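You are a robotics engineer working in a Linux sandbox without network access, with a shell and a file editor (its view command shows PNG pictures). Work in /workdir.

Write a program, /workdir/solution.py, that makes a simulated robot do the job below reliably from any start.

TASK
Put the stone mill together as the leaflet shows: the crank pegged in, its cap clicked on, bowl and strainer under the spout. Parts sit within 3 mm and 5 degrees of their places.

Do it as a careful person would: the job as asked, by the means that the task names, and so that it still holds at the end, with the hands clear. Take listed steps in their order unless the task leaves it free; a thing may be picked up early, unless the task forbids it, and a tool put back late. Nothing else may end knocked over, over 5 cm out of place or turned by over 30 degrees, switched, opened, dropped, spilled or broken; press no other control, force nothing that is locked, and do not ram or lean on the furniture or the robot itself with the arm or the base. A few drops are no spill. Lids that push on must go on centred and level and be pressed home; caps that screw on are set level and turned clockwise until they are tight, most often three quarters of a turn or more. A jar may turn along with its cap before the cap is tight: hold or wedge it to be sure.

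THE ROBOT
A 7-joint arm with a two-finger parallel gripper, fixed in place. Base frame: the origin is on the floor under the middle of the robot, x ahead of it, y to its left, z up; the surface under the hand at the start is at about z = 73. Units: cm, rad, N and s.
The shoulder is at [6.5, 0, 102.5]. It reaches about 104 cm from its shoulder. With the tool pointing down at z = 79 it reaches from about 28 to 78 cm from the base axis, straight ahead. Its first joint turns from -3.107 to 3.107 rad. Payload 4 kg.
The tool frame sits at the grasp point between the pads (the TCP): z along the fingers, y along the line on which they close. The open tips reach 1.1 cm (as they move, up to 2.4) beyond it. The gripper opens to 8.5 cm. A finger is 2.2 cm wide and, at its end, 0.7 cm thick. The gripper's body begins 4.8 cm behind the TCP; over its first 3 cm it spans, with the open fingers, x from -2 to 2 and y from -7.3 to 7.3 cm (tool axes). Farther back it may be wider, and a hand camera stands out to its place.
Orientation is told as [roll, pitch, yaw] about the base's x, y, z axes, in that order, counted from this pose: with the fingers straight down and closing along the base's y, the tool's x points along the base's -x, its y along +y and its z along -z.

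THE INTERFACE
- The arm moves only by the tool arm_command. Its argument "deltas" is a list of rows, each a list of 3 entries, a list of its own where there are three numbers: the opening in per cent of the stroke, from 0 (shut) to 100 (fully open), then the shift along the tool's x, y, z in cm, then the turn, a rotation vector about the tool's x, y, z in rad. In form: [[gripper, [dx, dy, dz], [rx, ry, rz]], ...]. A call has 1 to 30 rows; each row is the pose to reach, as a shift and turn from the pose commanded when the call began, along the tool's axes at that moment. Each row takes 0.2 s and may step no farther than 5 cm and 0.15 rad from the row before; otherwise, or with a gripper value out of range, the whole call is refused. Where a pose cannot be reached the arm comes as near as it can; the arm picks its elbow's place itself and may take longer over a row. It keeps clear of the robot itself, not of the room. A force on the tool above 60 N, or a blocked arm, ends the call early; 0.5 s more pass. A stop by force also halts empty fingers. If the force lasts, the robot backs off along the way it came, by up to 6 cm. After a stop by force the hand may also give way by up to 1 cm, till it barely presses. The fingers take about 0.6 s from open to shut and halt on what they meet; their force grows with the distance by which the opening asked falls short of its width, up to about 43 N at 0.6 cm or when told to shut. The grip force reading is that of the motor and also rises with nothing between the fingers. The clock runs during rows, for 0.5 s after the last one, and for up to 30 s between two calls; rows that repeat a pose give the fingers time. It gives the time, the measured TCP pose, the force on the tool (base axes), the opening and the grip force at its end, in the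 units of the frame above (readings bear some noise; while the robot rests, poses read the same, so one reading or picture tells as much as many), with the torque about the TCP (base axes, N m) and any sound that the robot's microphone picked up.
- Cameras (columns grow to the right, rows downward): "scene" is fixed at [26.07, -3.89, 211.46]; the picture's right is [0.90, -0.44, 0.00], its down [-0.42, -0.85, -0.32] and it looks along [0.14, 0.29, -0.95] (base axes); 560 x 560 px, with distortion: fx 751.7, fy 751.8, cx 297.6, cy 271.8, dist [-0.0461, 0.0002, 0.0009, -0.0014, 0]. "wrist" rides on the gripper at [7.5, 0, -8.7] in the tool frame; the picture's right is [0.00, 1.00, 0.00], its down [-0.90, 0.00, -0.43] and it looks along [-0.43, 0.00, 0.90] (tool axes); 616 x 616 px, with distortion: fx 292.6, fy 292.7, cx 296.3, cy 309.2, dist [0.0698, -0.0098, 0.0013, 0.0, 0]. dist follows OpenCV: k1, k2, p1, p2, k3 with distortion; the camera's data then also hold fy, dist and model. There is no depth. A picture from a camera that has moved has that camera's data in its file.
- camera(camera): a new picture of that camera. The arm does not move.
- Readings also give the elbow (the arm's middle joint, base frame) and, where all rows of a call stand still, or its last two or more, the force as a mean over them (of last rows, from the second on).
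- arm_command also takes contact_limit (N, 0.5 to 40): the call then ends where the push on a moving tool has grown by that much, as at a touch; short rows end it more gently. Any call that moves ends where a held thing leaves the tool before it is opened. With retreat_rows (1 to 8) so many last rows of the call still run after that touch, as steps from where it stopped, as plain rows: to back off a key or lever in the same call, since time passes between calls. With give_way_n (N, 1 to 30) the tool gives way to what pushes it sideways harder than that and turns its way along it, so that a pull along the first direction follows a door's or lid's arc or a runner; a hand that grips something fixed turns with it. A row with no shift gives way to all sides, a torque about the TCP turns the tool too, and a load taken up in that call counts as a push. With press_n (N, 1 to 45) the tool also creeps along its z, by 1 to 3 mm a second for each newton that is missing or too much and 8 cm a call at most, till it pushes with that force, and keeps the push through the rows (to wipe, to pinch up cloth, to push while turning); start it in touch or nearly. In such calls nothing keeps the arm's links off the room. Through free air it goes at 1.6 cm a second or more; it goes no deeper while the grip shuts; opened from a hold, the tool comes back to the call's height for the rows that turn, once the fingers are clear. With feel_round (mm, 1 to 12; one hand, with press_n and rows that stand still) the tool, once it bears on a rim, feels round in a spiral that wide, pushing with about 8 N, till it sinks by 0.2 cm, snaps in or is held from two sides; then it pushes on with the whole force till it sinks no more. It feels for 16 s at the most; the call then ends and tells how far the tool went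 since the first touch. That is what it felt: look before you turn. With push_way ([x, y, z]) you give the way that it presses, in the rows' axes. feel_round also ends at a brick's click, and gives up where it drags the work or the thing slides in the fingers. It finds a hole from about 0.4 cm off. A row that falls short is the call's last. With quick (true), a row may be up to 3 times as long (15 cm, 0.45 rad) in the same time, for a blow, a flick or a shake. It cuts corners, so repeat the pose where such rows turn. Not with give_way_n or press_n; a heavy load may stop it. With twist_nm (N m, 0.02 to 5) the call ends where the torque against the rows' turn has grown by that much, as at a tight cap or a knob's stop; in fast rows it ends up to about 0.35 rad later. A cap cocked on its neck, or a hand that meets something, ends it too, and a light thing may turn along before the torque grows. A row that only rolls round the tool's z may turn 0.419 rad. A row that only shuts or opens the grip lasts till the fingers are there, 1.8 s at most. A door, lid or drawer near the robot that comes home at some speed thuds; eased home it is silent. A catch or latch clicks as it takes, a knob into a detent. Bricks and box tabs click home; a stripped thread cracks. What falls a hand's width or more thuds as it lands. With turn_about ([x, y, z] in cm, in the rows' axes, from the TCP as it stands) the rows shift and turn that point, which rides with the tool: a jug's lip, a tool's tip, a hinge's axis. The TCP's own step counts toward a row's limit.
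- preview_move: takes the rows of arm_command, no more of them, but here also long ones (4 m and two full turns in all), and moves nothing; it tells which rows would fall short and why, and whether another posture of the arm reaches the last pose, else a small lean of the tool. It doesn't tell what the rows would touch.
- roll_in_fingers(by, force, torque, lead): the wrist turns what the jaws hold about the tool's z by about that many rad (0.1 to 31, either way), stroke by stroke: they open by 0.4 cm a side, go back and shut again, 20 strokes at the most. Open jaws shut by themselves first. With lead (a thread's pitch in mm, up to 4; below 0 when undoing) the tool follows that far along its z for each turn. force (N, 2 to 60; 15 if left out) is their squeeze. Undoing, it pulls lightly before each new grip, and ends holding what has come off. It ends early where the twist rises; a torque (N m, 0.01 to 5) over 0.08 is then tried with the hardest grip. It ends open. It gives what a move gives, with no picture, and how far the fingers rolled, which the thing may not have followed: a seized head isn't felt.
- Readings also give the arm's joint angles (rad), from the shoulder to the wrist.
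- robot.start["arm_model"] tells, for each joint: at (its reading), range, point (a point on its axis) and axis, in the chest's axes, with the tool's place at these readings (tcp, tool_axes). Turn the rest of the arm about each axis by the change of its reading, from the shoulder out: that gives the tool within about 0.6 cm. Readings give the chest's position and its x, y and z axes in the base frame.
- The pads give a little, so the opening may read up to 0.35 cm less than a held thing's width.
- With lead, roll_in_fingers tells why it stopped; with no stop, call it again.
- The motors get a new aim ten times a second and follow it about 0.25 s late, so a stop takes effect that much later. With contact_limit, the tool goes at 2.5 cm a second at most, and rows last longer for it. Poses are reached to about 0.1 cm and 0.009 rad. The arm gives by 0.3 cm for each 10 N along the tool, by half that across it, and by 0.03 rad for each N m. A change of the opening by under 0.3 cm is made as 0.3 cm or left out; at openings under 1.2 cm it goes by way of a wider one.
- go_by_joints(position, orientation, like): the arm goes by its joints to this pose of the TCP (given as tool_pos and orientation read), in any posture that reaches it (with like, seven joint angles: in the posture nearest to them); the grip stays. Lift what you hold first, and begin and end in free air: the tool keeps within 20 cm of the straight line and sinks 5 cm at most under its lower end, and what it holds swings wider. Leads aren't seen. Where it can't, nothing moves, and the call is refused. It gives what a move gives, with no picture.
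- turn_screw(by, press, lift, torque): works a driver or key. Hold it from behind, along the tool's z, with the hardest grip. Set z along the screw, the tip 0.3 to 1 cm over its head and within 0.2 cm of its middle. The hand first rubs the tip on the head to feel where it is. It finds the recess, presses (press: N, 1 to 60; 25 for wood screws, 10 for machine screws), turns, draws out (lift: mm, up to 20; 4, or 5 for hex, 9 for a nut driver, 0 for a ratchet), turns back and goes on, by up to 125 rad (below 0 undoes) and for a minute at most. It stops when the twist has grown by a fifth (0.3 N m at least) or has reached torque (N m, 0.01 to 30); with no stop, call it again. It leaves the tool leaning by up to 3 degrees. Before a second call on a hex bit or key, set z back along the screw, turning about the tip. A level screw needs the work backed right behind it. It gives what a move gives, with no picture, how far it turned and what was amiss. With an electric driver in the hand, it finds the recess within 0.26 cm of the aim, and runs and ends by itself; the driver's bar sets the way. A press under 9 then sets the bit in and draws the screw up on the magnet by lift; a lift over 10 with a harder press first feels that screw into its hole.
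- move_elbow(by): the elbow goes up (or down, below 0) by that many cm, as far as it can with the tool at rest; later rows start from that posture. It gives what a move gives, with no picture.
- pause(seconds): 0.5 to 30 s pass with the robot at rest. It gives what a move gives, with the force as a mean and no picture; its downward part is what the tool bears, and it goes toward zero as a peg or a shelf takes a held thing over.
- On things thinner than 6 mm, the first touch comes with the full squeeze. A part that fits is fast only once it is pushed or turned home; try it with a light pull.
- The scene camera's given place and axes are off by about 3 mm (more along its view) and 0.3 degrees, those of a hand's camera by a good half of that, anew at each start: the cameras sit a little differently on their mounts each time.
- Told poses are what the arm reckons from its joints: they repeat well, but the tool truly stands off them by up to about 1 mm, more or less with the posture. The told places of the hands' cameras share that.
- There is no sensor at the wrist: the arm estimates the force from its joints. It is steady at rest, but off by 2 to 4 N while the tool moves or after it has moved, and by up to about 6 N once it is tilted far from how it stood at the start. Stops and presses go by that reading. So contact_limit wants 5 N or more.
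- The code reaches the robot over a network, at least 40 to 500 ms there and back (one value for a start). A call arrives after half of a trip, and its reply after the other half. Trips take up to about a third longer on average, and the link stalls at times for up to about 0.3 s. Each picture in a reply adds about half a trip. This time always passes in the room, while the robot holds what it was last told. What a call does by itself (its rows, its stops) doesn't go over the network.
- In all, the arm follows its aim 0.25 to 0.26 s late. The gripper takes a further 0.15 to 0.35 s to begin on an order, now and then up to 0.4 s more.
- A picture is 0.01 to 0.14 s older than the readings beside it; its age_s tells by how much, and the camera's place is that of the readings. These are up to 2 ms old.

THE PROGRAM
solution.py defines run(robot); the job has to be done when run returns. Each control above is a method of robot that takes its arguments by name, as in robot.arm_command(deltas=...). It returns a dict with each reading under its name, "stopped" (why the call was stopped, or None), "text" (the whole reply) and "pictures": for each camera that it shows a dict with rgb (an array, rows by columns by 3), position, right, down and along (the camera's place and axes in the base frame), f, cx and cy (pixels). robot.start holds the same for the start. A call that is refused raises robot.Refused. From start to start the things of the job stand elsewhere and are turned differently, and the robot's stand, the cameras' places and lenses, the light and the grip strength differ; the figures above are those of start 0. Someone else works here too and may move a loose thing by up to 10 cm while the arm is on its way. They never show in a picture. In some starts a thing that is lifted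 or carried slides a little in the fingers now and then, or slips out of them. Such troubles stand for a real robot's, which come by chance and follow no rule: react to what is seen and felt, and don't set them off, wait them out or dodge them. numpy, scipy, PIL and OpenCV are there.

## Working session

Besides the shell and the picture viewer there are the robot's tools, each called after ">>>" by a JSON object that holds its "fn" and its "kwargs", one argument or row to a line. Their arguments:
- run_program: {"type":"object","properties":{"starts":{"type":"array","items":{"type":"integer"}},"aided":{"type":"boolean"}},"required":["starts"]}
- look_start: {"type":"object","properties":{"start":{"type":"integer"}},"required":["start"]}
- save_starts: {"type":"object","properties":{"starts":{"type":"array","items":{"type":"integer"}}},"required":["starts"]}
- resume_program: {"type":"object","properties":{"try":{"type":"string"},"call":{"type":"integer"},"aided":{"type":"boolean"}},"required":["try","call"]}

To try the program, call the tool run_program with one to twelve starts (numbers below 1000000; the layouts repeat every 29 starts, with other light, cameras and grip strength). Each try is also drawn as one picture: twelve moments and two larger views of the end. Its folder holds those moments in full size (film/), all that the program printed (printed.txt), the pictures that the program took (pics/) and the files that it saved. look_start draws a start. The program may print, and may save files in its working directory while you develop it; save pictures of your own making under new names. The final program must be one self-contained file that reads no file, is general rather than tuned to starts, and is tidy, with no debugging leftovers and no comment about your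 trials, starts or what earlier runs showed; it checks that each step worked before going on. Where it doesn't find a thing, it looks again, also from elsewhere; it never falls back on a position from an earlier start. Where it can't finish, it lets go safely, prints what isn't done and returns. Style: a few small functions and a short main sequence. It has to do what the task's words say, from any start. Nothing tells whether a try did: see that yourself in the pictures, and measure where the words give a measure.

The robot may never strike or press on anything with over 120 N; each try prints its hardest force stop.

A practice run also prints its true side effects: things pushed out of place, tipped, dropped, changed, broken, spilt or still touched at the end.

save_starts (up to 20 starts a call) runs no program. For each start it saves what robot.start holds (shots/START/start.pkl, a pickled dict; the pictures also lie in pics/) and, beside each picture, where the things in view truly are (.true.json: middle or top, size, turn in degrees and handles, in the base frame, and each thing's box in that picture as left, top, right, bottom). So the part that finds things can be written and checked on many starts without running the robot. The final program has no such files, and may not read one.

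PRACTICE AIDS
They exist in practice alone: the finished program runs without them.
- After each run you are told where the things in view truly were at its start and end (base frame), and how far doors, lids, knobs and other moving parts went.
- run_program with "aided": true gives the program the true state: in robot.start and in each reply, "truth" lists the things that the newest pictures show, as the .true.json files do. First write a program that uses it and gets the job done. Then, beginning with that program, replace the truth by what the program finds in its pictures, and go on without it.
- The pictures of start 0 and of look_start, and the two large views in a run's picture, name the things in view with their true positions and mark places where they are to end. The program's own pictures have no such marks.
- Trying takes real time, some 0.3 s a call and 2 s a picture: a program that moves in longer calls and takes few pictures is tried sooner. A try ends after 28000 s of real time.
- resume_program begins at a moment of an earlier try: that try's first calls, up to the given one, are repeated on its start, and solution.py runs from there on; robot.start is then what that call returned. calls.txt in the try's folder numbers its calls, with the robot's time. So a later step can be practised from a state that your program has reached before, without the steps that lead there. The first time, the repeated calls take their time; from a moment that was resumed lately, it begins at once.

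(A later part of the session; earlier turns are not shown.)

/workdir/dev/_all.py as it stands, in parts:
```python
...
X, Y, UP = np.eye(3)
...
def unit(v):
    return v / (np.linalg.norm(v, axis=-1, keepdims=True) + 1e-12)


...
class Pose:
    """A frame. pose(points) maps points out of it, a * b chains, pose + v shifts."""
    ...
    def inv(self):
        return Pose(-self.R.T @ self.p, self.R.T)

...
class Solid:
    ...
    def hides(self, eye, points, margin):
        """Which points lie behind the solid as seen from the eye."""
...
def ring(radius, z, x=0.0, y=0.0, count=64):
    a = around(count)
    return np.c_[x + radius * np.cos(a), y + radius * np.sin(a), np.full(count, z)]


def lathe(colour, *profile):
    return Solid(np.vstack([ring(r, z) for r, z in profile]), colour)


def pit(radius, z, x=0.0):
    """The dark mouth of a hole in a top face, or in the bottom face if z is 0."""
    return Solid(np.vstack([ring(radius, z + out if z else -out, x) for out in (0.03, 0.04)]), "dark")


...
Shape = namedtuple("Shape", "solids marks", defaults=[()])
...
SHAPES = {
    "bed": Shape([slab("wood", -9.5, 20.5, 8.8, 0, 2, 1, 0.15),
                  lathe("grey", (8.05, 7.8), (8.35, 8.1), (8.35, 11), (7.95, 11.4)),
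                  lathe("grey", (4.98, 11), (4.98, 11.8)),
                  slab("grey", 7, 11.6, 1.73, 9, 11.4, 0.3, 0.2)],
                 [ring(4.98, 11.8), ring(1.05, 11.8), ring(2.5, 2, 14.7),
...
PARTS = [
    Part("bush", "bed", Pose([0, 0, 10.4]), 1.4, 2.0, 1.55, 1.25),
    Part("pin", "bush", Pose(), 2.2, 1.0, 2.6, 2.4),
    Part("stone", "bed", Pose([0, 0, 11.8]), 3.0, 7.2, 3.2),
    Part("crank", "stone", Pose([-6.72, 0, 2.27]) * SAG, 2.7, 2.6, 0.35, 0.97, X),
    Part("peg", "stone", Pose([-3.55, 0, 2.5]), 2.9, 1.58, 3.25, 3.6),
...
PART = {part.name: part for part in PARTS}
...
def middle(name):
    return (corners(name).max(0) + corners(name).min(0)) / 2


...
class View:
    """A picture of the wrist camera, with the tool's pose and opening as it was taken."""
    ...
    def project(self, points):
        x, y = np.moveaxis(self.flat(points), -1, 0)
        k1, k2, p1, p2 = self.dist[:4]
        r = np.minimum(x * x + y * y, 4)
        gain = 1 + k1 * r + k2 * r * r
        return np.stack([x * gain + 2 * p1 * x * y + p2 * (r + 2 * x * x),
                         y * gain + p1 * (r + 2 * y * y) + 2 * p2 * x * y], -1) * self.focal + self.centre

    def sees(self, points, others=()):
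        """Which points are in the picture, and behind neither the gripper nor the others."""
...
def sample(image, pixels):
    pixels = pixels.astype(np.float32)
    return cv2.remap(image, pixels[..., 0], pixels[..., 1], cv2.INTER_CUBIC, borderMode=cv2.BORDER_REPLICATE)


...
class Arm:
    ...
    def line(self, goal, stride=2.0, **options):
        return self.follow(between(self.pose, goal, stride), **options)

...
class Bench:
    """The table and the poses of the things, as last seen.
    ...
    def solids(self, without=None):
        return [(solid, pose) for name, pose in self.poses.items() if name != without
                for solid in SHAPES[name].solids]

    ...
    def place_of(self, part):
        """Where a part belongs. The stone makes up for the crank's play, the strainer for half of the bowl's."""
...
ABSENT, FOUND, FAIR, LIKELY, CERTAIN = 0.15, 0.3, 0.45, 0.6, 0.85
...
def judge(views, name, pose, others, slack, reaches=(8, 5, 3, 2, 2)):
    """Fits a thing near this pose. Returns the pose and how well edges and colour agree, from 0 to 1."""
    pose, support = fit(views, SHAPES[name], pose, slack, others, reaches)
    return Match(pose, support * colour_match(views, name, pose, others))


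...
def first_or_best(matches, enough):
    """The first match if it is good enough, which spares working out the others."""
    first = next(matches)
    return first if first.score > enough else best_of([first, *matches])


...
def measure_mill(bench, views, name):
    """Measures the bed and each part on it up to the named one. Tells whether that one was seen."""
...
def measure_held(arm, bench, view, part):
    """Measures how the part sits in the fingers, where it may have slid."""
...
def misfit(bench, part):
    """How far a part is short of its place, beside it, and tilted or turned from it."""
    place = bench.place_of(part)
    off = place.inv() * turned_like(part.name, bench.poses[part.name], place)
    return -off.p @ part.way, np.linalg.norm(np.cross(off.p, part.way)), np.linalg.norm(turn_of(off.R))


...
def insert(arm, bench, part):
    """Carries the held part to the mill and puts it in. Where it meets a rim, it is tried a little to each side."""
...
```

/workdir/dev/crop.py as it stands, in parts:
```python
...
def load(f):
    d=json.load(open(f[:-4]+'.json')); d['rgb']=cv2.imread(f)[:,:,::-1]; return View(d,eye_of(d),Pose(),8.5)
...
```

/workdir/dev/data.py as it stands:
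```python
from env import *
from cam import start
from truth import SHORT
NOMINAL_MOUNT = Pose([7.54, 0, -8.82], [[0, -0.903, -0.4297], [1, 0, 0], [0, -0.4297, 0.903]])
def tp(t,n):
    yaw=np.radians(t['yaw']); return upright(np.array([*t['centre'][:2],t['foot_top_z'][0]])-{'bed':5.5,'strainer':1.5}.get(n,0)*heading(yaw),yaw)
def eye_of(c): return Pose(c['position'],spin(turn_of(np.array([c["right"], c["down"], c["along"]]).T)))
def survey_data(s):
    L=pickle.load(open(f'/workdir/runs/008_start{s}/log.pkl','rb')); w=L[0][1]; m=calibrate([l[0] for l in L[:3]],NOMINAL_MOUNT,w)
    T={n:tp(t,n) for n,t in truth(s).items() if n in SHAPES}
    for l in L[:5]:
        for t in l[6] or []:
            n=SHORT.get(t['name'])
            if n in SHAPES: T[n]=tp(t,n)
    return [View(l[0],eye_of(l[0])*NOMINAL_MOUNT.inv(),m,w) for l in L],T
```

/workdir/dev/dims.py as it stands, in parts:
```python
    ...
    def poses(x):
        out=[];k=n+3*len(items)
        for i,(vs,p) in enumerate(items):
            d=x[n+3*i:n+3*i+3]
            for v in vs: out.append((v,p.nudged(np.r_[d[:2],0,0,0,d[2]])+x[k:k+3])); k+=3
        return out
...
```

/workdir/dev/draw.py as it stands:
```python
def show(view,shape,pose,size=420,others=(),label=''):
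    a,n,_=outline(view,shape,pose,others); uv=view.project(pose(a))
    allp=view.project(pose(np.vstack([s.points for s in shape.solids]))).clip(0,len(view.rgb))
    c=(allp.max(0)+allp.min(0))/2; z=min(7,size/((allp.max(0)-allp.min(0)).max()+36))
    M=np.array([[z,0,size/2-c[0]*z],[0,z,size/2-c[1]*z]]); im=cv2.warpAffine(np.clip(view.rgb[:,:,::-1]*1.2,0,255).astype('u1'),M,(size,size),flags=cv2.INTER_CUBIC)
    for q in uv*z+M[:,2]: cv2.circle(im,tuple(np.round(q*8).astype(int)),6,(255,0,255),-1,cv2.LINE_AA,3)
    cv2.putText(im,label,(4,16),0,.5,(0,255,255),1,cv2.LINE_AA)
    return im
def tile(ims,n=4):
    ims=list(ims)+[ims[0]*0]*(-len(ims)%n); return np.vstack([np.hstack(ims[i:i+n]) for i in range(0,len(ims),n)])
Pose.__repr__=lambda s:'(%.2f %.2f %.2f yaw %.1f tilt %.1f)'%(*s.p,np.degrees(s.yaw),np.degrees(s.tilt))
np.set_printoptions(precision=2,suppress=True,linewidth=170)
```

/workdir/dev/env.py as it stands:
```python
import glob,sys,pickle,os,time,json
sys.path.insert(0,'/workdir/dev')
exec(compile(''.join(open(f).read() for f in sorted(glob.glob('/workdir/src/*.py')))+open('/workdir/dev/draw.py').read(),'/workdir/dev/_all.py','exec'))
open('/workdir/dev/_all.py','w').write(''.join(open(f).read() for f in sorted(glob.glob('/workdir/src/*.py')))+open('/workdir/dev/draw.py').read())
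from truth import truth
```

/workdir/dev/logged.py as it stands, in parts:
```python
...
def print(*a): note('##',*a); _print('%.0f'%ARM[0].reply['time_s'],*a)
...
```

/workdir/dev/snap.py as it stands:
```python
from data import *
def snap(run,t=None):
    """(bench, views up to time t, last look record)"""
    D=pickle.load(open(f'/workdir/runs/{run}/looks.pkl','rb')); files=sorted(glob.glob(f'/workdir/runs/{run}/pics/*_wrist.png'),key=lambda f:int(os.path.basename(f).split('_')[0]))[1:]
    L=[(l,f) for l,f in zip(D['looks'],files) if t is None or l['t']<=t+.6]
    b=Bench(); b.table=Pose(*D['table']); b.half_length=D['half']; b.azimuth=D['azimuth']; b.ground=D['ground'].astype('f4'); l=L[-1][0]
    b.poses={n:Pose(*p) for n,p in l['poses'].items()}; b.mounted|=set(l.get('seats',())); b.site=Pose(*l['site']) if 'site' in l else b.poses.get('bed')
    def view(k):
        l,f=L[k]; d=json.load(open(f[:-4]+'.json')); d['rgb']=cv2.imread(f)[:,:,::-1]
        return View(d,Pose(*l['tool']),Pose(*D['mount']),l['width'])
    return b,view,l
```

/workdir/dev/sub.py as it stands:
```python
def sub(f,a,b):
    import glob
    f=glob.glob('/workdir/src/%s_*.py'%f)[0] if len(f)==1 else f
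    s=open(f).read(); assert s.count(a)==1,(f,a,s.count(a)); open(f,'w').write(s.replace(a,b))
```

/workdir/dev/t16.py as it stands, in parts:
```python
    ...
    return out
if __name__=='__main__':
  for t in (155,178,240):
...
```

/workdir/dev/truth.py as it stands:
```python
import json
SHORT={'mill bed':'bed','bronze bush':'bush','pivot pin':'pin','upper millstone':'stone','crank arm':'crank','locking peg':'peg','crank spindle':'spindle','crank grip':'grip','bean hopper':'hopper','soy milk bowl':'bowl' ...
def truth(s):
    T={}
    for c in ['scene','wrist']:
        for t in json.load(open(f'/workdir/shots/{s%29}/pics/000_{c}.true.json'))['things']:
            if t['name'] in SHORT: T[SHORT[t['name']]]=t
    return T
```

View /tmp/a.png

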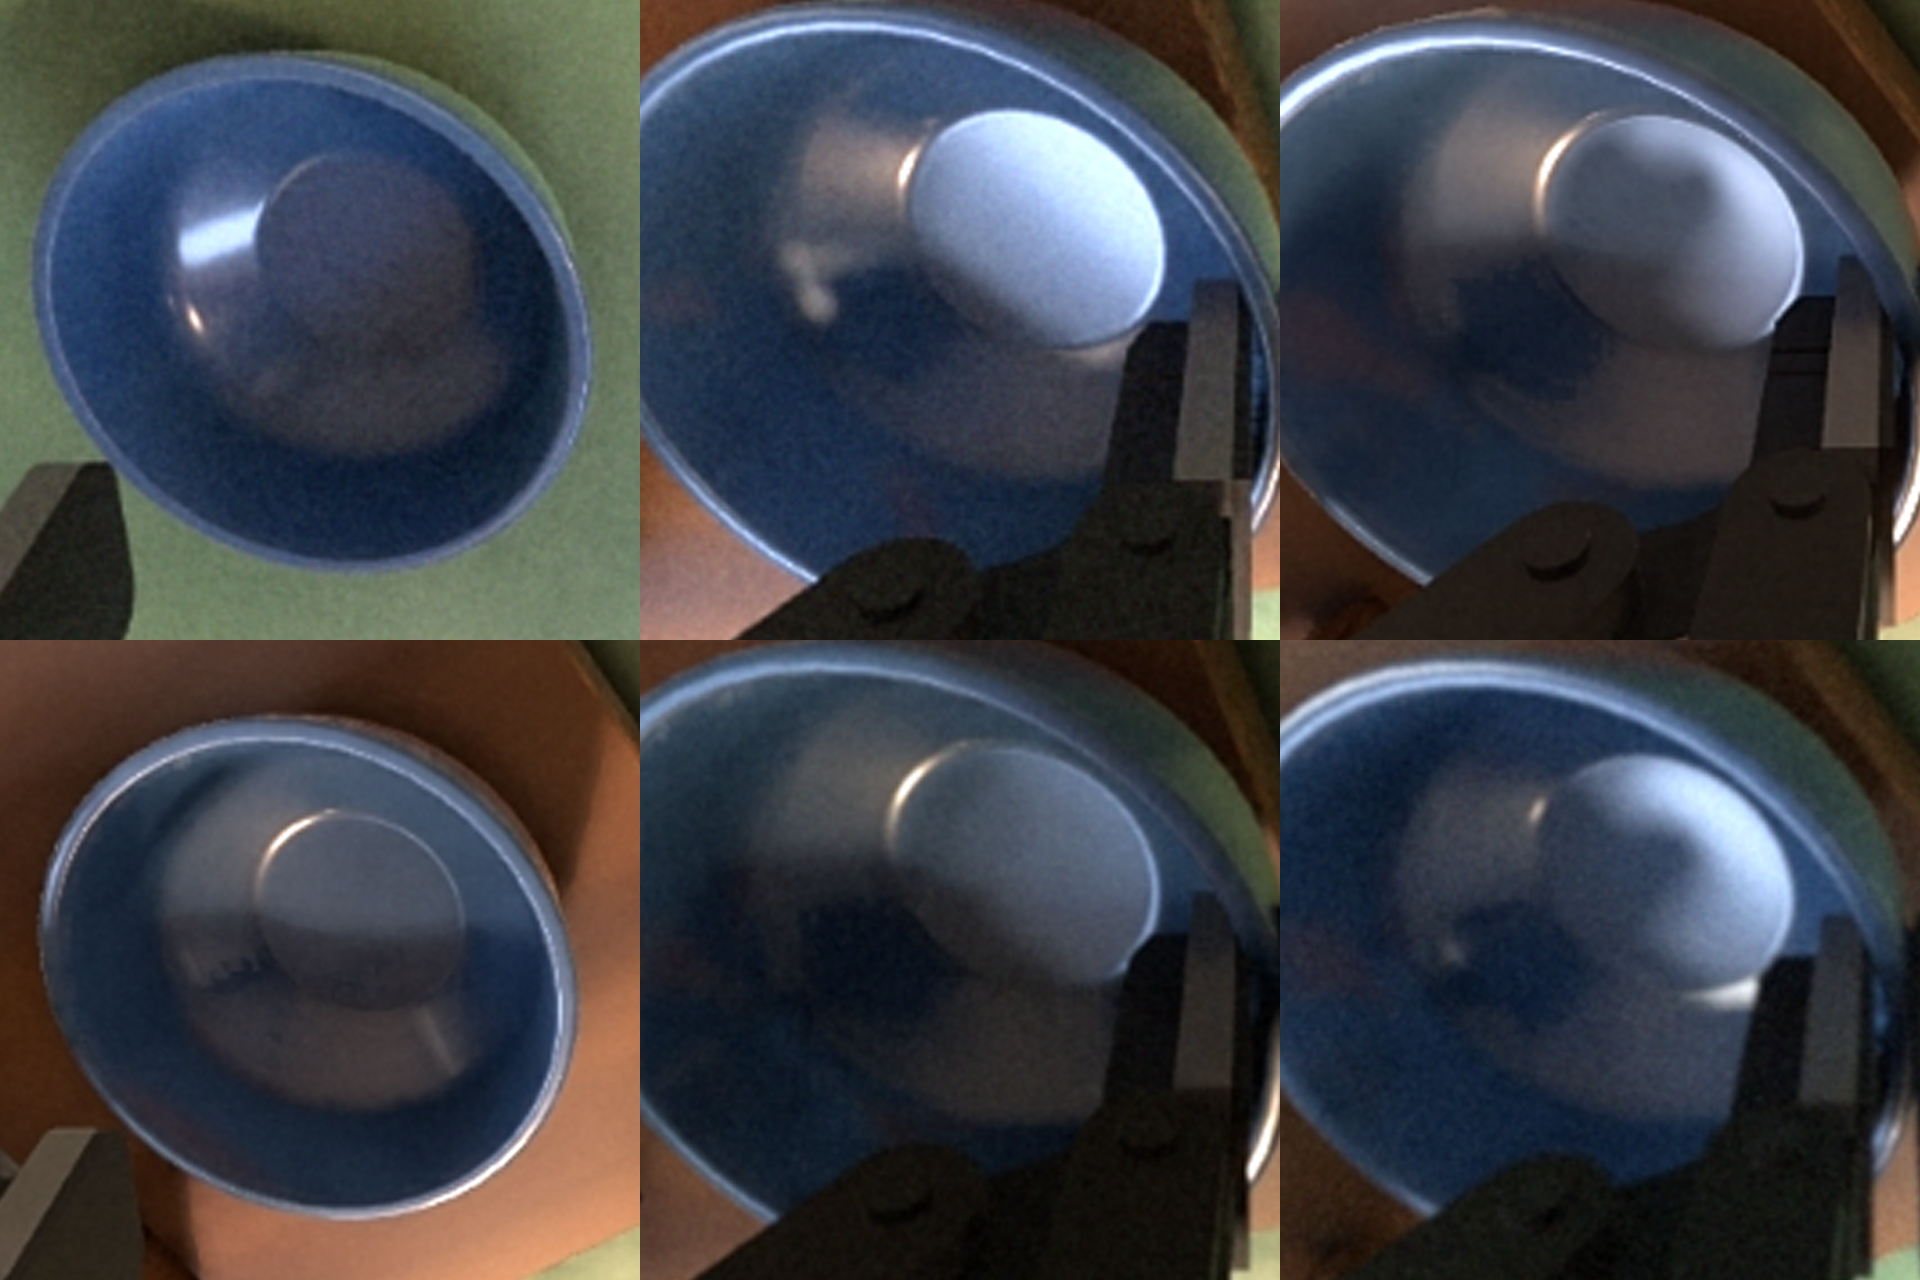

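```bash
cd /workdir/dev && cat > t38.py <<'EOF'
"""collects the bowl's looks of all aided runs"""
from snap import *
out={}
for d in sorted(glob.glob('/workdir/runs/0[34]*_start*')):
    run=os.path.basename(d)
    if not os.path.exists(d+'/looks.pkl'): continue
    D=pickle.load(open(d+'/looks.pkl','rb')); L=D['looks']
    if not L or 'seats' not in L[0] or not L[-1]['true'] or 'site' not in L[0] or L[0]['t']>30: continue
    files=sorted(glob.glob(d+'/pics/*_wrist.png'),key=lambda f:int(os.path.basename(f).split('_')[0]))[1:]
    if len(files)!=len(L): continue
    ks=[k for k,l in enumerate(L) if 'hopper' in l['seats'] and 'bowl' not in l['seats']]
    if not ks: continue
    out[run]=(ks,[bool(L[k]['held']) for k in ks])
    print(run,len(ks),''.join('H' if h else '.' for h in out[run][1]))
pickle.dump(out,open('/tmp/bowl_runs.pkl','wb'))
EOF
python3 t38.py; nproc
```

```text
031_start55 7 ..HHHH.
031_start56 7 ..HHHH.
031_start57 7 ..HHHH.
031_start59 8 ..HHHHH.
031_start60 8 ..HHHHH.
031_start61 8 ..HHHHH.
032_start63 7 ..HHHH.
032_start67 8 ..HHHHH.
032_start69 15 ..........HHHH.
032_start70 8 ..HHHHH.
032_start95 15 ..........HHHH.
032_start97 7 ..HHHH.
034_start71 7 ..HHHH.
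034_start72 7 ..HHHH.
034_start74 15 ..........HHHH.
034_start75 7 ..HHHH.
038_start79 7 ..HHHH.
038_start80 7 ..HHHH.
038_start81 8 ..HHHHH.
038_start82 7 ..HHHH.
038_start83 8 ..HHHHH.
038_start84 7 ..HHHH.
038_start85 7 ..HHHH.
038_start86 7 ..HHHH.
038_start87 7 ..HHHH.
038_start91 8 ..HHHHH.
038_start93 7 ..HHHH.
038_start94 7 ..HHHH.
041_start112 7 ..HHHH.
041_start113 7 ..HHHH.
041_start114 7 ..HHHH.
041_start115 25 ..HHHH...................
041_start116 7 ..HHHH.
041_start117 7 ..HHHH.
041_start118 7 ..HHHH.
041_start119 7 ..HHHH.
041_start120 7 ..HHHH.
041_start121 7 ..HHHH.
041_start122 7 ..HHHH.
041_start123 7 ..HHHH.
2
```

```bash
cd /workdir/dev && cat > t39.py <<'EOF'
from snap import *
R=pickle.load(open('/tmp/bowl_runs.pkl','rb')); data={}
for run,(ks,held) in R.items():
    D=pickle.load(open(f'/workdir/runs/{run}/looks.pkl','rb')); L=D['looks']
    files=sorted(glob.glob(f'/workdir/runs/{run}/pics/*_wrist.png'),key=lambda f:int(os.path.basename(f).split('_')[0]))[1:]
    first=ks[held.index(True)]; n=held[held.index(True):].index(False); rows=[]
    for k in range(first-1,first+n+1):
        d=json.load(open(files[k][:-4]+'.json')); d['rgb']=cv2.imread(files[k])[:,:,::-1]
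        rows.append((d,L[k],L[k+1]))
    data[run]=(D['mount'],rows)
pickle.dump(data,open('/tmp/bowl_data.pkl','wb'))
rs=np.arange(1.5,2.5,.04); zs=np.arange(0,1.2,.1); rs2=np.arange(3.8,4.6,.04); zs2=np.arange(3.7,4.5,.1)
acc=[np.zeros((len(zs),len(rs))),np.zeros((len(zs2),len(rs2)))]
for run,(mount,rows) in data.items():
    for d,l,nx in rows:
        v=View(d,Pose(*l['tool']),Pose(*mount),l['width']); pose=Pose(*nx['poses']['bowl'])
        if l['held']: pose=v.tool*Pose(*(nx['held'] or l['held']))
        elif nx['held']: pose=Pose(*nx['poses']['bowl'])
        g=cv2.GaussianBlur(v.rgb,(0,0),.8); m=np.sqrt(np.sqrt((cv2.Sobel(g,5,1,0)**2+cv2.Sobel(g,5,0,1)**2).sum(2)))
        for a,(R_,Z_) in zip(acc,((rs,zs),(rs2,zs2))):
            see=v.sees(pose(ring(R_.mean(),Z_.mean())))
            for i,z in enumerate(Z_):
                for j,r in enumerate(R_): a[i,j]+=sample(m,v.project(pose(ring(r,z)))[see][None]).mean()
np.set_printoptions(linewidth=220,precision=0)
for a,(R_,Z_) in zip(acc,((rs,zs),(rs2,zs2))):
    print('    ',' '.join('%3.0f'%(r*100) for r in R_))
    for z,row in zip(Z_,a): print('%.1f '%z,' '.join('%3.0f'%x for x in row/a.max()*100))
EOF
python3 t39.py
```

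```text
Traceback (most recent call last):
  File "/workdir/dev/t39.py", line 23, in <module>
    for j,r in enumerate(R_): a[i,j]+=sample(m,v.project(pose(ring(r,z)))[see][None]).mean()
                                      ~~~~~~^^^^^^^^^^^^^^^^^^^^^^^^^^^^^^^^^^^^^^^^^
  File "/workdir/dev/_all.py", line 378, in sample
    return cv2.remap(image, pixels[..., 0], pixels[..., 1], cv2.INTER_CUBIC, borderMode=cv2.BORDER_REPLICATE)
           ~~~~~~~~~^^^^^^^^^^^^^^^^^^^^^^^^^^^^^^^^^^^^^^^^^^^^^^^^^^^^^^^^^^^^^^^^^^^^^^^^^^^^^^^^^^^^^^^^^
cv2.error: OpenCV(4.12.0) /io/opencv/modules/imgproc/src/imgwarp.cpp:1703: error: (-215:Assertion failed) !_map1.empty() in function 'remap'
```

```bash
cd /workdir/dev && sed -i 's/            for i,z in enumerate(Z_):/            for i,z in enumerate(Z_ if see.sum()>20 else []):/' t39.py && python3 t39.py
```

```text
     150 154 158 162 166 170 174 178 182 186 190 194 198 202 206 210 214 218 222 226 230 234 238 242 246
0.0   64  65  67  68  69  69  69  69  69  69  69  69  69  69  69  69  69  68  68  67  66  65  64  63  63
0.1   64  65  66  68  69  70  70  71  71  71  71  71  71  71  71  71  71  70  69  67  66  65  64  64  63
0.2   61  64  66  67  68  70  71  72  72  73  73  73  73  73  73  73  72  71  70  68  67  65  64  63  63
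0.3   56  61  64  66  68  69  71  73  74  75  75  75  75  75  75  75  74  72  71  69  67  66  64  63  62
0.4   51  55  60  64  67  69  71  73  76  77  77  77  77  77  77  77  76  74  72  70  67  66  64  62  60
0.5   48  50  54  59  64  68  70  72  76  79  81  80  80  81  80  79  77  75  72  69  67  64  62  60  59
0.6   46  47  49  53  58  63  68  72  76  80  83  84  85  85  84  82  79  75  71  67  64  62  60  59  58
0.7   46  46  47  48  52  57  63  70  76  81  85  88  89  90  89  85  80  74  68  64  61  60  59  59  58
0.8   46  46  46  46  48  51  57  65  74  82  88  91  94  95  94  88  79  71  65  61  59  59  58  58  57
0.9   45  45  45  46  47  49  53  60  70  81  89  94  97  98  96  88  78  69  63  60  58  58  57  57  57
1.0   45  45  45  46  47  49  52  58  67  78  86  92  97 100  96  88  79  70  63  59  58  57  56  56  56
1.1   45  46  46  47  48  50  53  58  66  74  80  86  93  98  97  89  79  71  65  60  57  56  55  55  55
     380 384 388 392 396 400 404 408 412 416 420 424 428 432 436 440 444 448 452 456
3.7   57  59  60  60  61  63  65  67  69  70  72  73  75  75  74  73  72  70  68  67
3.8   55  59  60  62  63  65  68  71  74  76  78  79  80  80  78  76  75  73  70  68
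3.9   53  57  61  63  65  68  73  77  79  81  84  86  87  87  84  80  76  72  69  66
4.0   51  56  60  66  71  75  79  82  85  87  90  92  93  92  87  80  75  71  67  63
4.1   48  54  63  70  77  83  87  91  93  92  92  92  92  91  89  84  77  68  61  55
4.2   51  54  62  73  84  94 100  98  92  86  87  90  93  98  97  84  68  57  51  47
4.3   56  61  68  76  90 100  98  91  87  88  90  93  96  97  88  73  59  50  47  45
4.4   64  69  73  75  79  89  97  97  92  90  90  89  86  83  76  66  57  51  48  46
```

```bash
cd /workdir && python3 - <<'EOF'
import sys; sys.path.insert(0,'dev')
from sub import sub
sub('b','''Shape = namedtuple("Shape", "solids marks", defaults=[()])

# Each thing stands on z = 0 of its frame. Marks are the rims of holes and steps.''','''Shape = namedtuple("Shape", "solids marks mouth", defaults=[(), None])

# Each thing stands on z = 0 of its frame. Marks are the rims of holes and steps; those inside show through the mouth.''')
sub('c','''        keep = view.sees(pose(nearer), others)
        for own in shape.solids:
            if own is not piece:
                keep &= ~own.hides(eye, nearer, 0.0)
                if solid and own.colour == piece.colour:
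                    keep &= ~own.hides(eye, points + 3 * unit(points - eye), 0.03)
''','''        keep = np.ones(len(points), bool)
        for own in shape.solids:
            if own is not piece:
                keep &= ~own.hides(eye, nearer, 0.0)
                if solid and own.colour == piece.colour:
                    keep &= ~own.hides(eye, points + 3 * unit(points - eye), 0.03)
        if shape.mouth and not solid:
            keep |= shape.mouth.hides(eye, points, 0.0)
        keep &= view.sees(pose(nearer), others)
''')
EOF
cd dev && cat > t40.py <<'EOF'
from snap import *
import types
data=pickle.load(open('/tmp/bowl_data.pkl','rb'))
body=SHAPES['bowl'].solids
V={'old':Shape(body),'rim':Shape(body,[ring(4.03,4.2)]),'floor':Shape(body,[ring(2.02,.95)],pit(3.9,4.2)),'both':Shape(body,[ring(4.03,4.2),ring(2.02,.95)],pit(3.9,4.2))}
import env
res={k:[] for k in V}
for run,(mount,rows) in data.items():
    views=[View(d,Pose(*l['tool']),Pose(*mount),l['width']) for d,l,_ in rows]; line=run[-3:]
    for key,shape in V.items():
        SHAPES['bowl']=shape
        l=rows[1][1]; b=Bench(); b.poses={n:Pose(*p) for n,p in l['poses'].items()}; b.mounted|=set(l['seats']); b.site=Pose(*l['site'])
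        arm=types.SimpleNamespace(held=Pose(*l['held']))
        for v,(d,l,nx) in list(zip(views,rows))[2:-2]:
            measure_held(arm,b,v,PART['bowl']); measure_mill(b,[v],'bed')
        T=l['true']; e=b.poses['bowl'](middle('bowl'))-T['bowl']['centre']; seat=[14.7,0,2]; tb=tp(T['bed'],'bed'); s=b.poses['bed'](seat)-tb(seat)
        res[key].append(np.r_[(e-s)@tb.R,e@tb.R]); line+=' %s %s'%(key,(e-s)@tb.R)
    print(line.replace('0.','.'),'seat',s@tb.R)
for k,r in res.items(): r=np.array(r); print(k,'mean',r.mean(0),'sd',r.std(0),'max xy %.2f'%np.linalg.norm(r[:,:2],axis=1).max())
EOF
python3 t40.py
```

```text
t55 old [-.08  .01  .03] rim [-.09 -.07  .19] floor [-.08 -.01  .03] both [-.08 -.    .07] seat [ 0.15  0.19 -0.02]
t56 old [-.17 -.06 -.12] rim [-.04 -.05 -.02] floor [-.05 -.05 -.02] both [-.03 -.05 -.  ] seat [ 0.04  0.02 -0.13]
t57 old [.06 .15 .01] rim [.07 .14 .05] floor [-.02  .13  .01] both [.01 .14 .01] seat [-0.24 -0.06 -0.03]
t59 old [.08 .04 .04] rim [-.02 -.01 -.01] floor [.09 .05 .04] both [.02 .   .02] seat [ 0.11 -0.   -0.14]
t60 old [ .15 -.05  .03] rim [-.11 -.08 -.17] floor [ .15 -.04  .02] both [ .17 -.03  .08] seat [-0.3   0.16 -0.1 ]
t61 old [ .09 -.01  .05] rim [ .03 -.04  .05] floor [ .08 -.    .03] both [ .03 -.04  .05] seat [-0.17  0.08 -0.12]
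t63 old [ .01 -.1  -.08] rim [ .01 -.1  -.04] floor [-.01 -.21 -.13] both [ .02 -.12 -.04] seat [ 0.14  0.09 -0.03]
t67 old [-.01  .05  .07] rim [-.1   .02  .03] floor [.01 .06 .08] both [-.01  .05  .12] seat [ 0.03  0.11 -0.08]
t69 old [.16 .01 .11] rim [ .14 -.01  .14] floor [.16 .01 .1 ] both [ .12 -.01  .12] seat [-0.29  0.09 -0.11]
t70 old [-.07 -.03  .03] rim [-.14  .04  .21] floor [-.01 -.03  .09] both [-.   -.02  .14] seat [-0.05  0.01  0.02]
t95 old [.08 .01 .03] rim [.09 .01 .07] floor [ .02 -.    .  ] both [ .01 -.01  .  ] seat [-0.01  0.07 -0.08]
t97 old [-.12  .15 -.05] rim [-.16  .13 -.03] floor [-.21  .11 -.06] both [-.17  .12 -.03] seat [ 0.14 -0.27 -0.04]
t71 old [.09 .02 .05] rim [-.14  .01 -.13] floor [-.02 -.01  .  ] both [-.02  .   -.  ] seat [-0.07  0.01 -0.01]
t72 old [ .07 -.13 -.  ] rim [ .1  -.13  .06] floor [ .07 -.13 -.01] both [ .01 -.13 -.01] seat [-0.08  0.24 -0.04]
t74 old [ .05 -.04  .05] rim [ .07 -.07  .12] floor [ .02 -.04  .03] both [ .02 -.04  .06] seat [-0.23 -0.06 -0.09]
t75 old [.09 .05 .09] rim [.09 .06 .13] floor [.1  .05 .1 ] both [.11 .07 .14] seat [-0.07 -0.14 -0.11]
t79 old [-.06  .   -.07] rim [-.15 -.02 -.18] floor [-.01  .01  .  ] both [-.02  .02 -.03] seat [-0.12  0.11 -0.1 ]
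t80 old [ .07 -.05  .01] rim [ .09 -.05  .07] floor [ .09 -.05  .02] both [ .1  -.04  .07] seat [-0.09  0.2  -0.13]
t81 old [ .15 -.01  .04] rim [ .1  -.04  .06] floor [.14 .01 .01] both [ .08 -.04  .04] seat [-0.22 -0.03 -0.16]
t82 old [ .09 -.    .09] rim [ .1  -.01  .12] floor [ .09 -.01  .08] both [ .11 -.02  .12] seat [-0.02  0.13 -0.1 ]
t83 old [ .1  -.08  .06] rim [ .02 -.08 -.  ] floor [ .04 -.1   .03] both [ .09 -.07  .07] seat [-0.27 -0.04 -0.13]
t84 old [-.05  .01  .03] rim [-.1   .08  .1 ] floor [-.06  .    .02] both [-.1   .08  .09] seat [ 0.17 -0.14 -0.05]
t85 old [ .1  -.02  .09] rim [ .09 -.03  .13] floor [ .09 -.02  .09] both [ .08 -.03  .11] seat [-0.08 -0.02 -0.13]
t86 old [ .08  .1  -.01] rim [.02 .09 .01] floor [ .07  .1  -.02] both [ .   .1 -. ] seat [-0.17 -0.08 -0.12]
t87 old [-.19  .02 -.15] rim [-.13  .05 -.08] floor [-.02  .04  .05] both [-.    .06  .08] seat [-0.02 -0.15 -0.2 ]
t91 old [.12 .02 .09] rim [.07 .01 .07] floor [.07 .01 .04] both [.06 .02 .06] seat [-0.02  0.15 -0.13]
t93 old [.12 .1  .  ] rim [.1  .13 .02] floor [ .12  .1  -.01] both [.07 .1  .02] seat [-0.12 -0.19 -0.15]
t94 old [-.1   .08  .  ] rim [-.07  .09  .07] floor [-.14  .06 -.03] both [-.13  .06  .01] seat [ 0.21 -0.13 -0.07]
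112 old [ .07 -.08  .12] rim [ .02 -.09  .12] floor [ .05 -.08  .11] both [ .03 -.09  .13] seat [ 0.04  0.09 -0.15]
113 old [-.08  .02 -.05] rim [-.1   .05 -.01] floor [-.09 -.14 -.12] both [-.12 -.06 -.12] seat [ 0.07  0.01 -0.03]
114 old [ .17 -.04  .08] rim [ .16 -.04  .11] floor [ .17 -.04  .09] both [ .19 -.04  .14] seat [-0.13  0.09 -0.09]
115 old [.15 .09 .05] rim [.16 .08 .12] floor [.13 .09 .04] both [.08 .09 .04] seat [-0.22 -0.19 -0.23]
116 old [.07 .06 .05] rim [.05 .04 .07] floor [.03 .03 .05] both [.04 .04 .06] seat [-0.07 -0.03 -0.1 ]
117 old [-.02  .07  .  ] rim [-.03  .09  .03] floor [-.02  .08  .01] both [-.03  .08  .03] seat [ 0.01 -0.02  0.05]
118 old [ .13 -.13 -.01] rim [-.09 -.09 -.17] floor [ .03 -.15 -.03] both [ .05 -.14 -.01] seat [-0.09  0.16  0.04]
119 old [-.16 -.03 -.13] rim [-.03 -.02 -.01] floor [-.04 -.04 -.01] both [-.03 -.03 -.  ] seat [-0.08 -0.06 -0.22]
120 old [ .01 -.01  .09] rim [-.08 -.02  .05] floor [-.01 -.01  .08] both [-.05 -.02  .08] seat [-0.06  0.01 -0.16]
121 old [-.08 -.1  -.06] rim [-.1  -.05 -.01] floor [-.05 -.11 -.04] both [-.1  -.06 -.03] seat [-0.08  0.07 -0.01]
122 old [.12 .11 .01] rim [.12 .1  .06] floor [ .02  .08 -.01] both [.04 .1  .01] seat [-0.16 -0.03 -0.06]
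123 old [-.27  .07 -.48] rim [-.21  .09 -.42] floor [-.04  .08 -.2 ] both [-.02  .11 -.21] seat [0.2  0.02 0.27]
old mean [ 0.03  0.01  0.   -0.03  0.02 -0.08] sd [0.11 0.07 0.1  0.11 0.09 0.09] max xy 0.28
rim mean [-0.    0.01  0.02 -0.06  0.02 -0.06] sd [0.1  0.07 0.11 0.12 0.08 0.11] max xy 0.23
floor mean [ 0.02 -0.    0.01 -0.03  0.01 -0.07] sd [0.08 0.08 0.06 0.1  0.1  0.07] max xy 0.23
both mean [ 0.02  0.    0.04 -0.04  0.02 -0.05] sd [0.08 0.07 0.07 0.1  0.09 0.08] max xy 0.21
```

```bash
cd /workdir && python3 - <<'EOF'
import sys; sys.path.insert(0,'dev')
from sub import sub
sub('b','''    "bowl": Shape([lathe("blue", (2.3, 0), (3.95, 2.2), (4.35, 4.2))]),
''','''    "bowl": Shape([lathe("blue", (2.3, 0), (3.95, 2.2), (4.35, 4.2))],
                  [ring(4.03, 4.2), ring(2.02, 0.95)], pit(3.9, 4.2)),
''')
EOF
cd dev && cat > t41.py <<'EOF'
from snap import *
data=pickle.load(open('/tmp/bowl_data.pkl','rb')); part=PART['bowl']; res={}
for run,(mount,rows) in data.items():
    d,l,nx=rows[-1]; v=View(d,Pose(*l['tool']),Pose(*mount),l['width']); line=run[-3:]
    b=Bench(); b.poses={n:Pose(*p) for n,p in l['poses'].items()}; b.mounted|=set(l['seats']); b.site=Pose(*l['site'])
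    measure_mill(b,[v],'bed'); place=b.place_of(part); T=l['true']; tb=tp(T['bed'],'bed'); t=tb.inv()(T['bowl']['centre'])-[14.7,0,3.65]
    for ts in (.01,.03,.08):
        way=-UP
        slack = [np.r_[move, 0, 0, 0] for move in (0.08 * X, 0.08 * Y, 0.04 * UP, 0.3 * way)]
        slack += [np.r_[0, 0, 0, turn] for turn in (ts * X, ts * Y, 0.03 * UP)]
        m=first_or_best((judge([v], 'bowl', place + shift, b.solids(without='bowl'), slack) for shift in [0 * way, -0.6 * way, *ring(0.2, 0, count=4)]), CERTAIN)
        b.poses['bowl']=m.pose; e=b.poses['bed'].inv()(m.pose(middle('bowl')))-[14.7,0,3.65]
        line+=' | s%.2f %s e%s'%(m.score,np.array(misfit(b,part)),(e-t)[:2]); res.setdefault(ts,[]).append(np.r_[(e-t)[:2],misfit(b,part)])
    print(line.replace('0.','.'),'true',t[:2],T['bowl']['tilt'])
for k,r in res.items(): r=np.array(r); print(k,r.mean(0),r.std(0))
EOF
python3 t41.py
```

```text
t55 | s.92 [-.07  .19  .01] e[-.03 -.01] | s.92 [-.07  .18  .01] e[-.03 -.02] | s.91 [-.07  .18  .01] e[-.03 -.02] true [0.06 0.21] 0
t56 | s.87 [.   .27 .  ] e[-.02 -.02] | s.87 [.   .27 .01] e[-.02 -.02] | s.85 [-.03  .23  .01] e[-.05 -.03] true [0.28 0.12] 0
t57 | s.85 [.06 .11 .01] e[.04 .11] | s.84 [.02 .15 .01] e[.   .11] | s.84 [.07 .07 .02] e[.05 .1 ] true [-0.13 -0.03] 0
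t59 | s.82 [.02 .14 .01] e[.03 .08] | s.82 [.03 .15 .01] e[.04 .08] | s.82 [.03 .15 .01] e[.04 .09] true [ 0.06 -0.  ] 0
t60 | s.79 [.05 .14 .01] e[ .07 -.08] | s.76 [.06 .11 .01] e[ .08 -.09] | s.76 [.06 .11 .02] e[ .08 -.09] true [-0.2   0.16] 0
t61 | s.82 [.09 .16 .01] e[.09 .04] | s.81 [.06 .16 .01] e[.07 .02] | s.81 [.06 .16 .01] e[.07 .02] true [-0.22  0.07] 0
t63 | s.85 [.04 .13 .  ] e[-.08 -.08] | s.84 [.03 .13 .  ] e[-.08 -.09] | s.84 [.03 .13 .  ] e[-.08 -.09] true [0.21 0.12] 0
t67 | s.80 [.04 .16 .01] e[-.    .06] | s.80 [.06 .17 .01] e[.01 .06] | s.80 [.06 .17 .01] e[.01 .06] true [0.  0.1] 0
t69 | s.85 [.01 .17 .  ] e[.07 .03] | s.86 [.01 .16 .  ] e[.07 .03] | s.86 [.01 .16 .  ] e[.08 .03] true [-0.21  0.07] 0
t70 | s.88 [.01 .11 .  ] e[ .06 -.05] | s.89 [.01 .11 .  ] e[ .06 -.05] | s.89 [.01 .11 .  ] e[ .06 -.05] true [-0.   -0.04] 0
t95 | s.90 [-.01  .01  .01] e[ .08 -.01] | s.90 [-.    .01  .01] e[ .08 -.01] | s.90 [.   .01 .01] e[ .08 -.01] true [-0.1  0. ] 0
t97 | s.83 [.03 .22 .01] e[-.03  .04] | s.83 [.03 .22 .01] e[-.03  .05] | s.83 [.03 .22 .01] e[-.02  .05] true [ 0.14 -0.23] 0
t71 | s.86 [.02 .12 .  ] e[.   .03] | s.87 [.03 .1  .01] e[.02 .03] | s.86 [.03 .11 .01] e[.01 .03] true [-0.12 -0.07] 0
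t72 | s.89 [-.01  .12  .  ] e[ .02 -.12] | s.90 [-.01  .11  .01] e[ .01 -.12] | s.90 [-.01  .11  .01] e[ .01 -.12] true [0.01 0.24] 0
t74 | s.83 [.05 .06 .01] e[ .1  -.04] | s.82 [.02 .08 .01] e[ .08 -.04] | s.82 [.03 .08 .01] e[ .08 -.04] true [-0.16 -0.02] 0
t75 | s.83 [-.01  .09  .  ] e[-.01  .07] | s.83 [-.01  .09  .  ] e[-.01  .07] | s.83 [-.01  .09  .  ] e[-.01  .07] true [-0.04 -0.14] 0
t79 | s.82 [-.07  .18  .  ] e[.06 .07] | s.82 [-.07  .17  .  ] e[.06 .07] | s.82 [-.07  .17  .  ] e[.06 .07] true [-0.1  0.1] 0
t80 | s.82 [-.02  .19  .  ] e[.07 .01] | s.82 [-.02  .2   .  ] e[.07 .01] | s.82 [-.02  .2   .  ] e[.07 .01] true [-0.07  0.18] 0
t81 | s.84 [.06 .1  .01] e[.11 .08] | s.82 [.04 .1  .01] e[.09 .06] | s.82 [.04 .1  .01] e[.09 .06] true [-0.21 -0.02] 0
t82 | s.93 [-.01  .01  .  ] e[-.04 -.03] | s.93 [-.01  .01  .  ] e[-.04 -.03] | s.93 [-.01  .01  .  ] e[-.04 -.03] true [0.04 0.04] 0
t83 | s.92 [.05 .23 .01] e[.02 .02] | s.92 [.07 .21 .01] e[.04 .03] | s.93 [.07 .21 .01] e[.04 .03] true [-0.26 -0.08] 0
t84 | s.87 [.07 .14 .01] e[-.05  .04] | s.88 [.09 .11 .  ] e[-.05  .06] | s.88 [.09 .11 .  ] e[-.05  .06] true [ 0.13 -0.14] 0
t85 | s.92 [-.    .07  .  ] e[-.03 -.04] | s.92 [.01 .06 .  ] e[-.02 -.04] | s.92 [.01 .06 .  ] e[-.02 -.04] true [-0.01 -0.02] 0
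t86 | s.86 [.01 .11 .  ] e[.04 .01] | s.86 [.01 .1  .01] e[.05 .01] | s.86 [.02 .1  .01] e[.05 .01] true [-0.07 -0.12] 0
t87 | s.87 [-.09  .26  .  ] e[.04 .04] | s.86 [-.1   .25  .01] e[.03 .04] | s.86 [-.1   .25  .01] e[.03 .04] true [0.23 0.02] 0
t91 | s.86 [-.02  .19  .01] e[.03 .03] | s.86 [-.02  .18  .01] e[.03 .03] | s.85 [-.02  .17  .01] e[.03 .03] true [-0.01  0.16] 0
t93 | s.86 [-.02  .09  .  ] e[.14 .07] | s.86 [-.02  .09  .  ] e[.14 .07] | s.86 [-.02  .09  .  ] e[.14 .07] true [-0.15 -0.16] 0
t94 | s.87 [-.04  .1   .  ] e[-.05  .12] | s.87 [-.03  .1   .  ] e[-.05  .12] | s.87 [-.03  .1   .  ] e[-.05  .12] true [ 0.15 -0.16] 0
112 | s.75 [-.02  .14  .01] e[ .1  -.02] | s.75 [-.01  .14  .01] e[ .11 -.01] | s.75 [-.01  .15  .01] e[ .11 -.01] true [-0.07  0.14] 0
113 | s.88 [.03 .02 .  ] e[-.06 -.05] | s.88 [.03 .01 .  ] e[-.06 -.05] | s.88 [.02 .01 .  ] e[-.06 -.05] true [0.06 0.07] 0
114 | s.84 [.   .04 .01] e[ .06 -.02] | s.84 [.01 .05 .01] e[ .07 -.02] | s.84 [.01 .05 .01] e[ .07 -.01] true [-0.08  0.05] 0
115 | s.82 [.03 .04 .01] e[.1  .14] | s.79 [.04 .05 .01] e[.11 .13] | s.79 [.01 .04 .  ] e[.09 .15] true [-0.07 -0.12] 0
116 | s.90 [-.04  .06  .  ] e[.02 .09] | s.91 [-.04  .06  .01] e[.03 .09] | s.91 [-.04  .06  .01] e[.03 .09] true [ 0.02 -0.06] 0
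117 | s.85 [-.01  .1   .  ] e[.1  .11] | s.85 [-.01  .1   .  ] e[.1  .11] | s.85 [-.01  .1   .  ] e[.1  .11] true [ 0.   -0.08] 0
118 | s.78 [.03 .11 .01] e[ .11 -.06] | s.78 [.04 .12 .01] e[ .12 -.06] | s.78 [.04 .12 .01] e[ .12 -.06] true [-0.1   0.16] 0
119 | s.85 [-.01  .21  .  ] e[-.   -.08] | s.86 [-.    .21  .  ] e[-.   -.08] | s.86 [-.    .21  .  ] e[-.   -.08] true [0.2  0.07] 0
120 | s.77 [-.01  .07  .01] e[-.    .04] | s.77 [-.04  .05  .  ] e[-.02  .02] | s.77 [-.04  .05  .01] e[-.02  .02] true [-0.01  0.02] 0
121 | s.87 [-.09  .1   .  ] e[-.05 -.01] | s.87 [-.1   .09  .01] e[-.05 -.01] | s.87 [-.1   .09  .01] e[-.05 -.01] true [0.06 0.11] 0
122 | s.90 [.02 .05 .  ] e[.11 .06] | s.89 [.03 .05 .  ] e[.12 .06] | s.89 [.03 .04 .  ] e[.12 .06] true [-0.15 -0.02] 0
123 | s.47 [.07 .15 .01] e[-.06  .05] | s.67 [-.05  .37  .07] e[.03 .03] | s.70 [-.03  .4   .08] e[.04 .04] true [ 0.19 -0.07] 6
0.01 [0.03 0.02 0.01 0.12 0.01] [0.06 0.06 0.04 0.06 0.  ]
0.03 [0.03 0.02 0.   0.13 0.01] [0.06 0.06 0.04 0.07 0.01]
0.08 [0.03 0.02 0.   0.12 0.01] [0.06 0.06 0.04 0.08 0.01]
```

```bash
cd /workdir && grep -c "pushed strainer False" runs/0[34]*/log.txt | grep -v ":0"; grep -h "pushed strainer False" runs/0[34]*/log.txt | awk '{print $6}' | tr '\n' ' '; cd dev; cat > t42.py <<'EOF'
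"""collects the looks with a given part held, of all aided runs"""
from snap import *
def collect(name):
    out={}
    for d in sorted(glob.glob('/workdir/runs/0[34]*_start*')):
        run=os.path.basename(d)
        if not os.path.exists(d+'/looks.pkl'): continue
        D=pickle.load(open(d+'/looks.pkl','rb')); L=D['looks']
        if not L or 'seats' not in L[0] or not L[-1]['true'] or 'site' not in L[0] or L[0]['t']>30: continue
        files=sorted(glob.glob(d+'/pics/*_wrist.png'),key=lambda f:int(os.path.basename(f).split('_')[0]))[1:]
        if len(files)!=len(L): continue
        rows=[]
        for k,l in enumerate(L[:-1]):
            todo=[p.name for p in PARTS if p.name not in l['seats']]
            if todo and todo[0]==name and l['held'] and not(name=='hopper' and l['width']<3): rows.append((files[k],l,L[k+1],bool(L[k-1]['held'])))
        if rows: out[run]=(D['mount'],rows)
    return out
def load(f,l,mount):
    d=json.load(open(f[:-4]+'.json')); d['rgb']=cv2.imread(f)[:,:,::-1]
    return View(d,Pose(*l['tool']),Pose(*mount),l['width'])
def bench_of(l):
    b=Bench(); b.poses={n:Pose(*p) for n,p in l['poses'].items()}; b.mounted|=set(l['seats']); b.site=Pose(*l['site']); return b
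if __name__=='__main__':
    data=collect('pin')
    for run,(mount,rows) in data.items():
        line=run[-3:]
        for f,l,nx,was in rows[:8]:
            tool=Pose(*l['tool'])
            if not was: h0=Pose(*l['held']); line+=' ||'
            line+=' %s t%d'%((tool.inv()(l['true']['pin']['centre'])-h0(middle('pin')))[::2],l['true']['pin']['tilt'])
        print(line.replace('0.','.'))
EOF
python3 t42.py
```

```text
runs/041_start123/log.txt:9
0.43 1.16 0.62 0.61 0.58 1.08 0.61 0.54 0.54 t55 || [.11 .07] t1 [.11 .05] t1 [.02 .07] t1 [.08 .02] t0
t56 || [ .1  -.09] t1 [ .1  -.08] t1 [ .11 -.1 ] t1 [ .06 -.07] t0
t57 || [-.02 -.03] t1 [-.02 -.02] t1 [-.02 -.07] t0 [ .   -.03] t0
t59 || [-.09 -.  ] t1 [-.09  .01] t1 [-.1  -.05] t0 [-.05 -.05] t0
t60 || [-.16  .08] t0 [-.16  .16] t0 [-.13  .11] t1 [-.16  .11] t0
t61 || [-.1   .03] t0 [-.1   .02] t0 [-.05  .02] t1 [-.11 -.01] t0
t63 || [ .2  -.06] t0 [ .2  -.06] t0 [ .15 -.06] t0 [ .22 -.07] t0
t67 || [-.22 -.12] t1 [-.22 -.12] t1 [-.14 -.08] t0 [-.17 -.05] t0
t69 || [-.04 -.1 ] t1 [-.03 -.09] t1 [-.07 -.07] t1 [-.02 -.11] t1
t70 || [ .17 -.05] t1 [ .16 -.02] t1 [ .2  -.07] t0 [ .13 -.11] t1
t95 || [ .02 -.02] t0 [ .03 -.02] t0 [-.01  .03] t0 [.04 .03] t1
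t97 || [ .43 -.08] t1 [ .43 -.08] t1 [ .43 -.06] t1 [ .38 -.05] t1
t71 || [-.04 -.03] t0 || [.18 .18] t0 [.18 .16] t0 [.12 .08] t0 [.17 .12] t0
t72 || [-.26  .07] t0 [-.26  .07] t0 [-.26  .01] t1 [-.23  .08] t0
t73 || [-.29  .09] t1 [-.29  .08] t1 [-.36  .16] t1 [-.28  .15] t0
t74 || [ .4  -.03] t1 [ .39 -.12] t1 [ .36 -.1 ] t1 [ .39 -.07] t1
t75 || [ .13 -.11] t0 [ .12 -.12] t0 [ .18 -.14] t0 [ .15 -.1 ] t1
t77 || [ .31 -.08] t0 [ .32 -.05] t0 [ .24 -.03] t0 [.34 .01] t1
t79 || [-.29 -.06] t0 [-.29 -.07] t0 [-.24 -.12] t0 [-.28 -.13] t2
t80 || [-.16 -.07] t1 [-.15 -.07] t1 [-.19 -.1 ] t1 [-.14 -.06] t0
t81 || [ .11 -.09] t0 [ .06 -.01] t0 [.04 .  ] t0 [ .11 -.06] t1
t82 || [ .13 -.14] t0 [ .19 -.12] t0 [ .12 -.07] t0 [ .08 -.09] t0
t83 || [ .18 -.05] t0 [ .18 -.04] t0 [ .2  -.04] t0 [ .11 -.03] t0
t84 || [ .31 -.02] t1 [ .31 -.01] t1 [ .33 -.05] t1 [ .33 -.02] t1
t85 || [ .14 -.11] t0 [ .15 -.1 ] t0 [ .14 -.06] t1 [ .15 -.08] t0
t86 || [-.01 -.14] t1 [ .05 -.15] t1 [-.   -.18] t1 [-.   -.19] t0
t87 || [ .07 -.22] t1 [ .06 -.19] t0 [ .08 -.15] t0 [ .08 -.16] t0
t91 || [-.25 -.12] t1 [-.25 -.12] t1 [-.24 -.1 ] t1 [-.23 -.08] t2
t93 || [ .3  -.14] t0 [ .3  -.16] t0 [ .21 -.09] t0 [ .24 -.12] t1
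t94 || [ .15 -.01] t0 [ .16 -.1 ] t0 [ .15 -.08] t0 [ .12 -.06] t1
112 || [-.01 -.06] t0 [-.01 -.06] t0 [-.04 -.07] t2 [-.1  -.12] t6 [-.12 -.05] t5 [-.04 -.09] t6 [-.04 -.11] t7 [-.05 -.04] t7
113 || [ .03 -.11] t0 [ .03 -.11] t0 [-.04 -.11] t0 [-.02 -.09] t0
114 || [-.05  .03] t0 [-.05  .13] t0 [-.08 -.06] t1 [-.06 -.01] t1 [-.07  .  ] t0
115 || [-.05  .01] t1 [-.05  .01] t1 [-.02 -.02] t1 [ .01 -.  ] t1
116 || [-.07 -.03] t1 [-.07  .07] t1 [-.    .04] t1 [-.1   .01] t1
117 || [-.14  .05] t1 [-.14  .05] t1 [-.18  .07] t0 [-.19  .02] t0
118 || [-.15  .14] t0 [-.15  .14] t0 [-.08  .18] t0 [-.12  .13] t0
119 || [ .19 -.22] t0 [ .19 -.22] t0 [ .25 -.26] t0 [ .23 -.2 ] t1
120 || [ .04 -.12] t0 [ .04 -.12] t0 [ .01 -.09] t1 [ .03 -.09] t1
121 || [-.16  .02] t1 [-.16  .02] t1 [-.18  .06] t0 [-.16  .04] t0
122 || [-.01 -.06] t0 [-.01 -.06] t0 [-.   -.07] t0 [ .05 -.09] t0
123 || [-.17 -.01] t0 [-.17 -.11] t0 [-.12 -.02] t1 [-.17 -.04] t1
```

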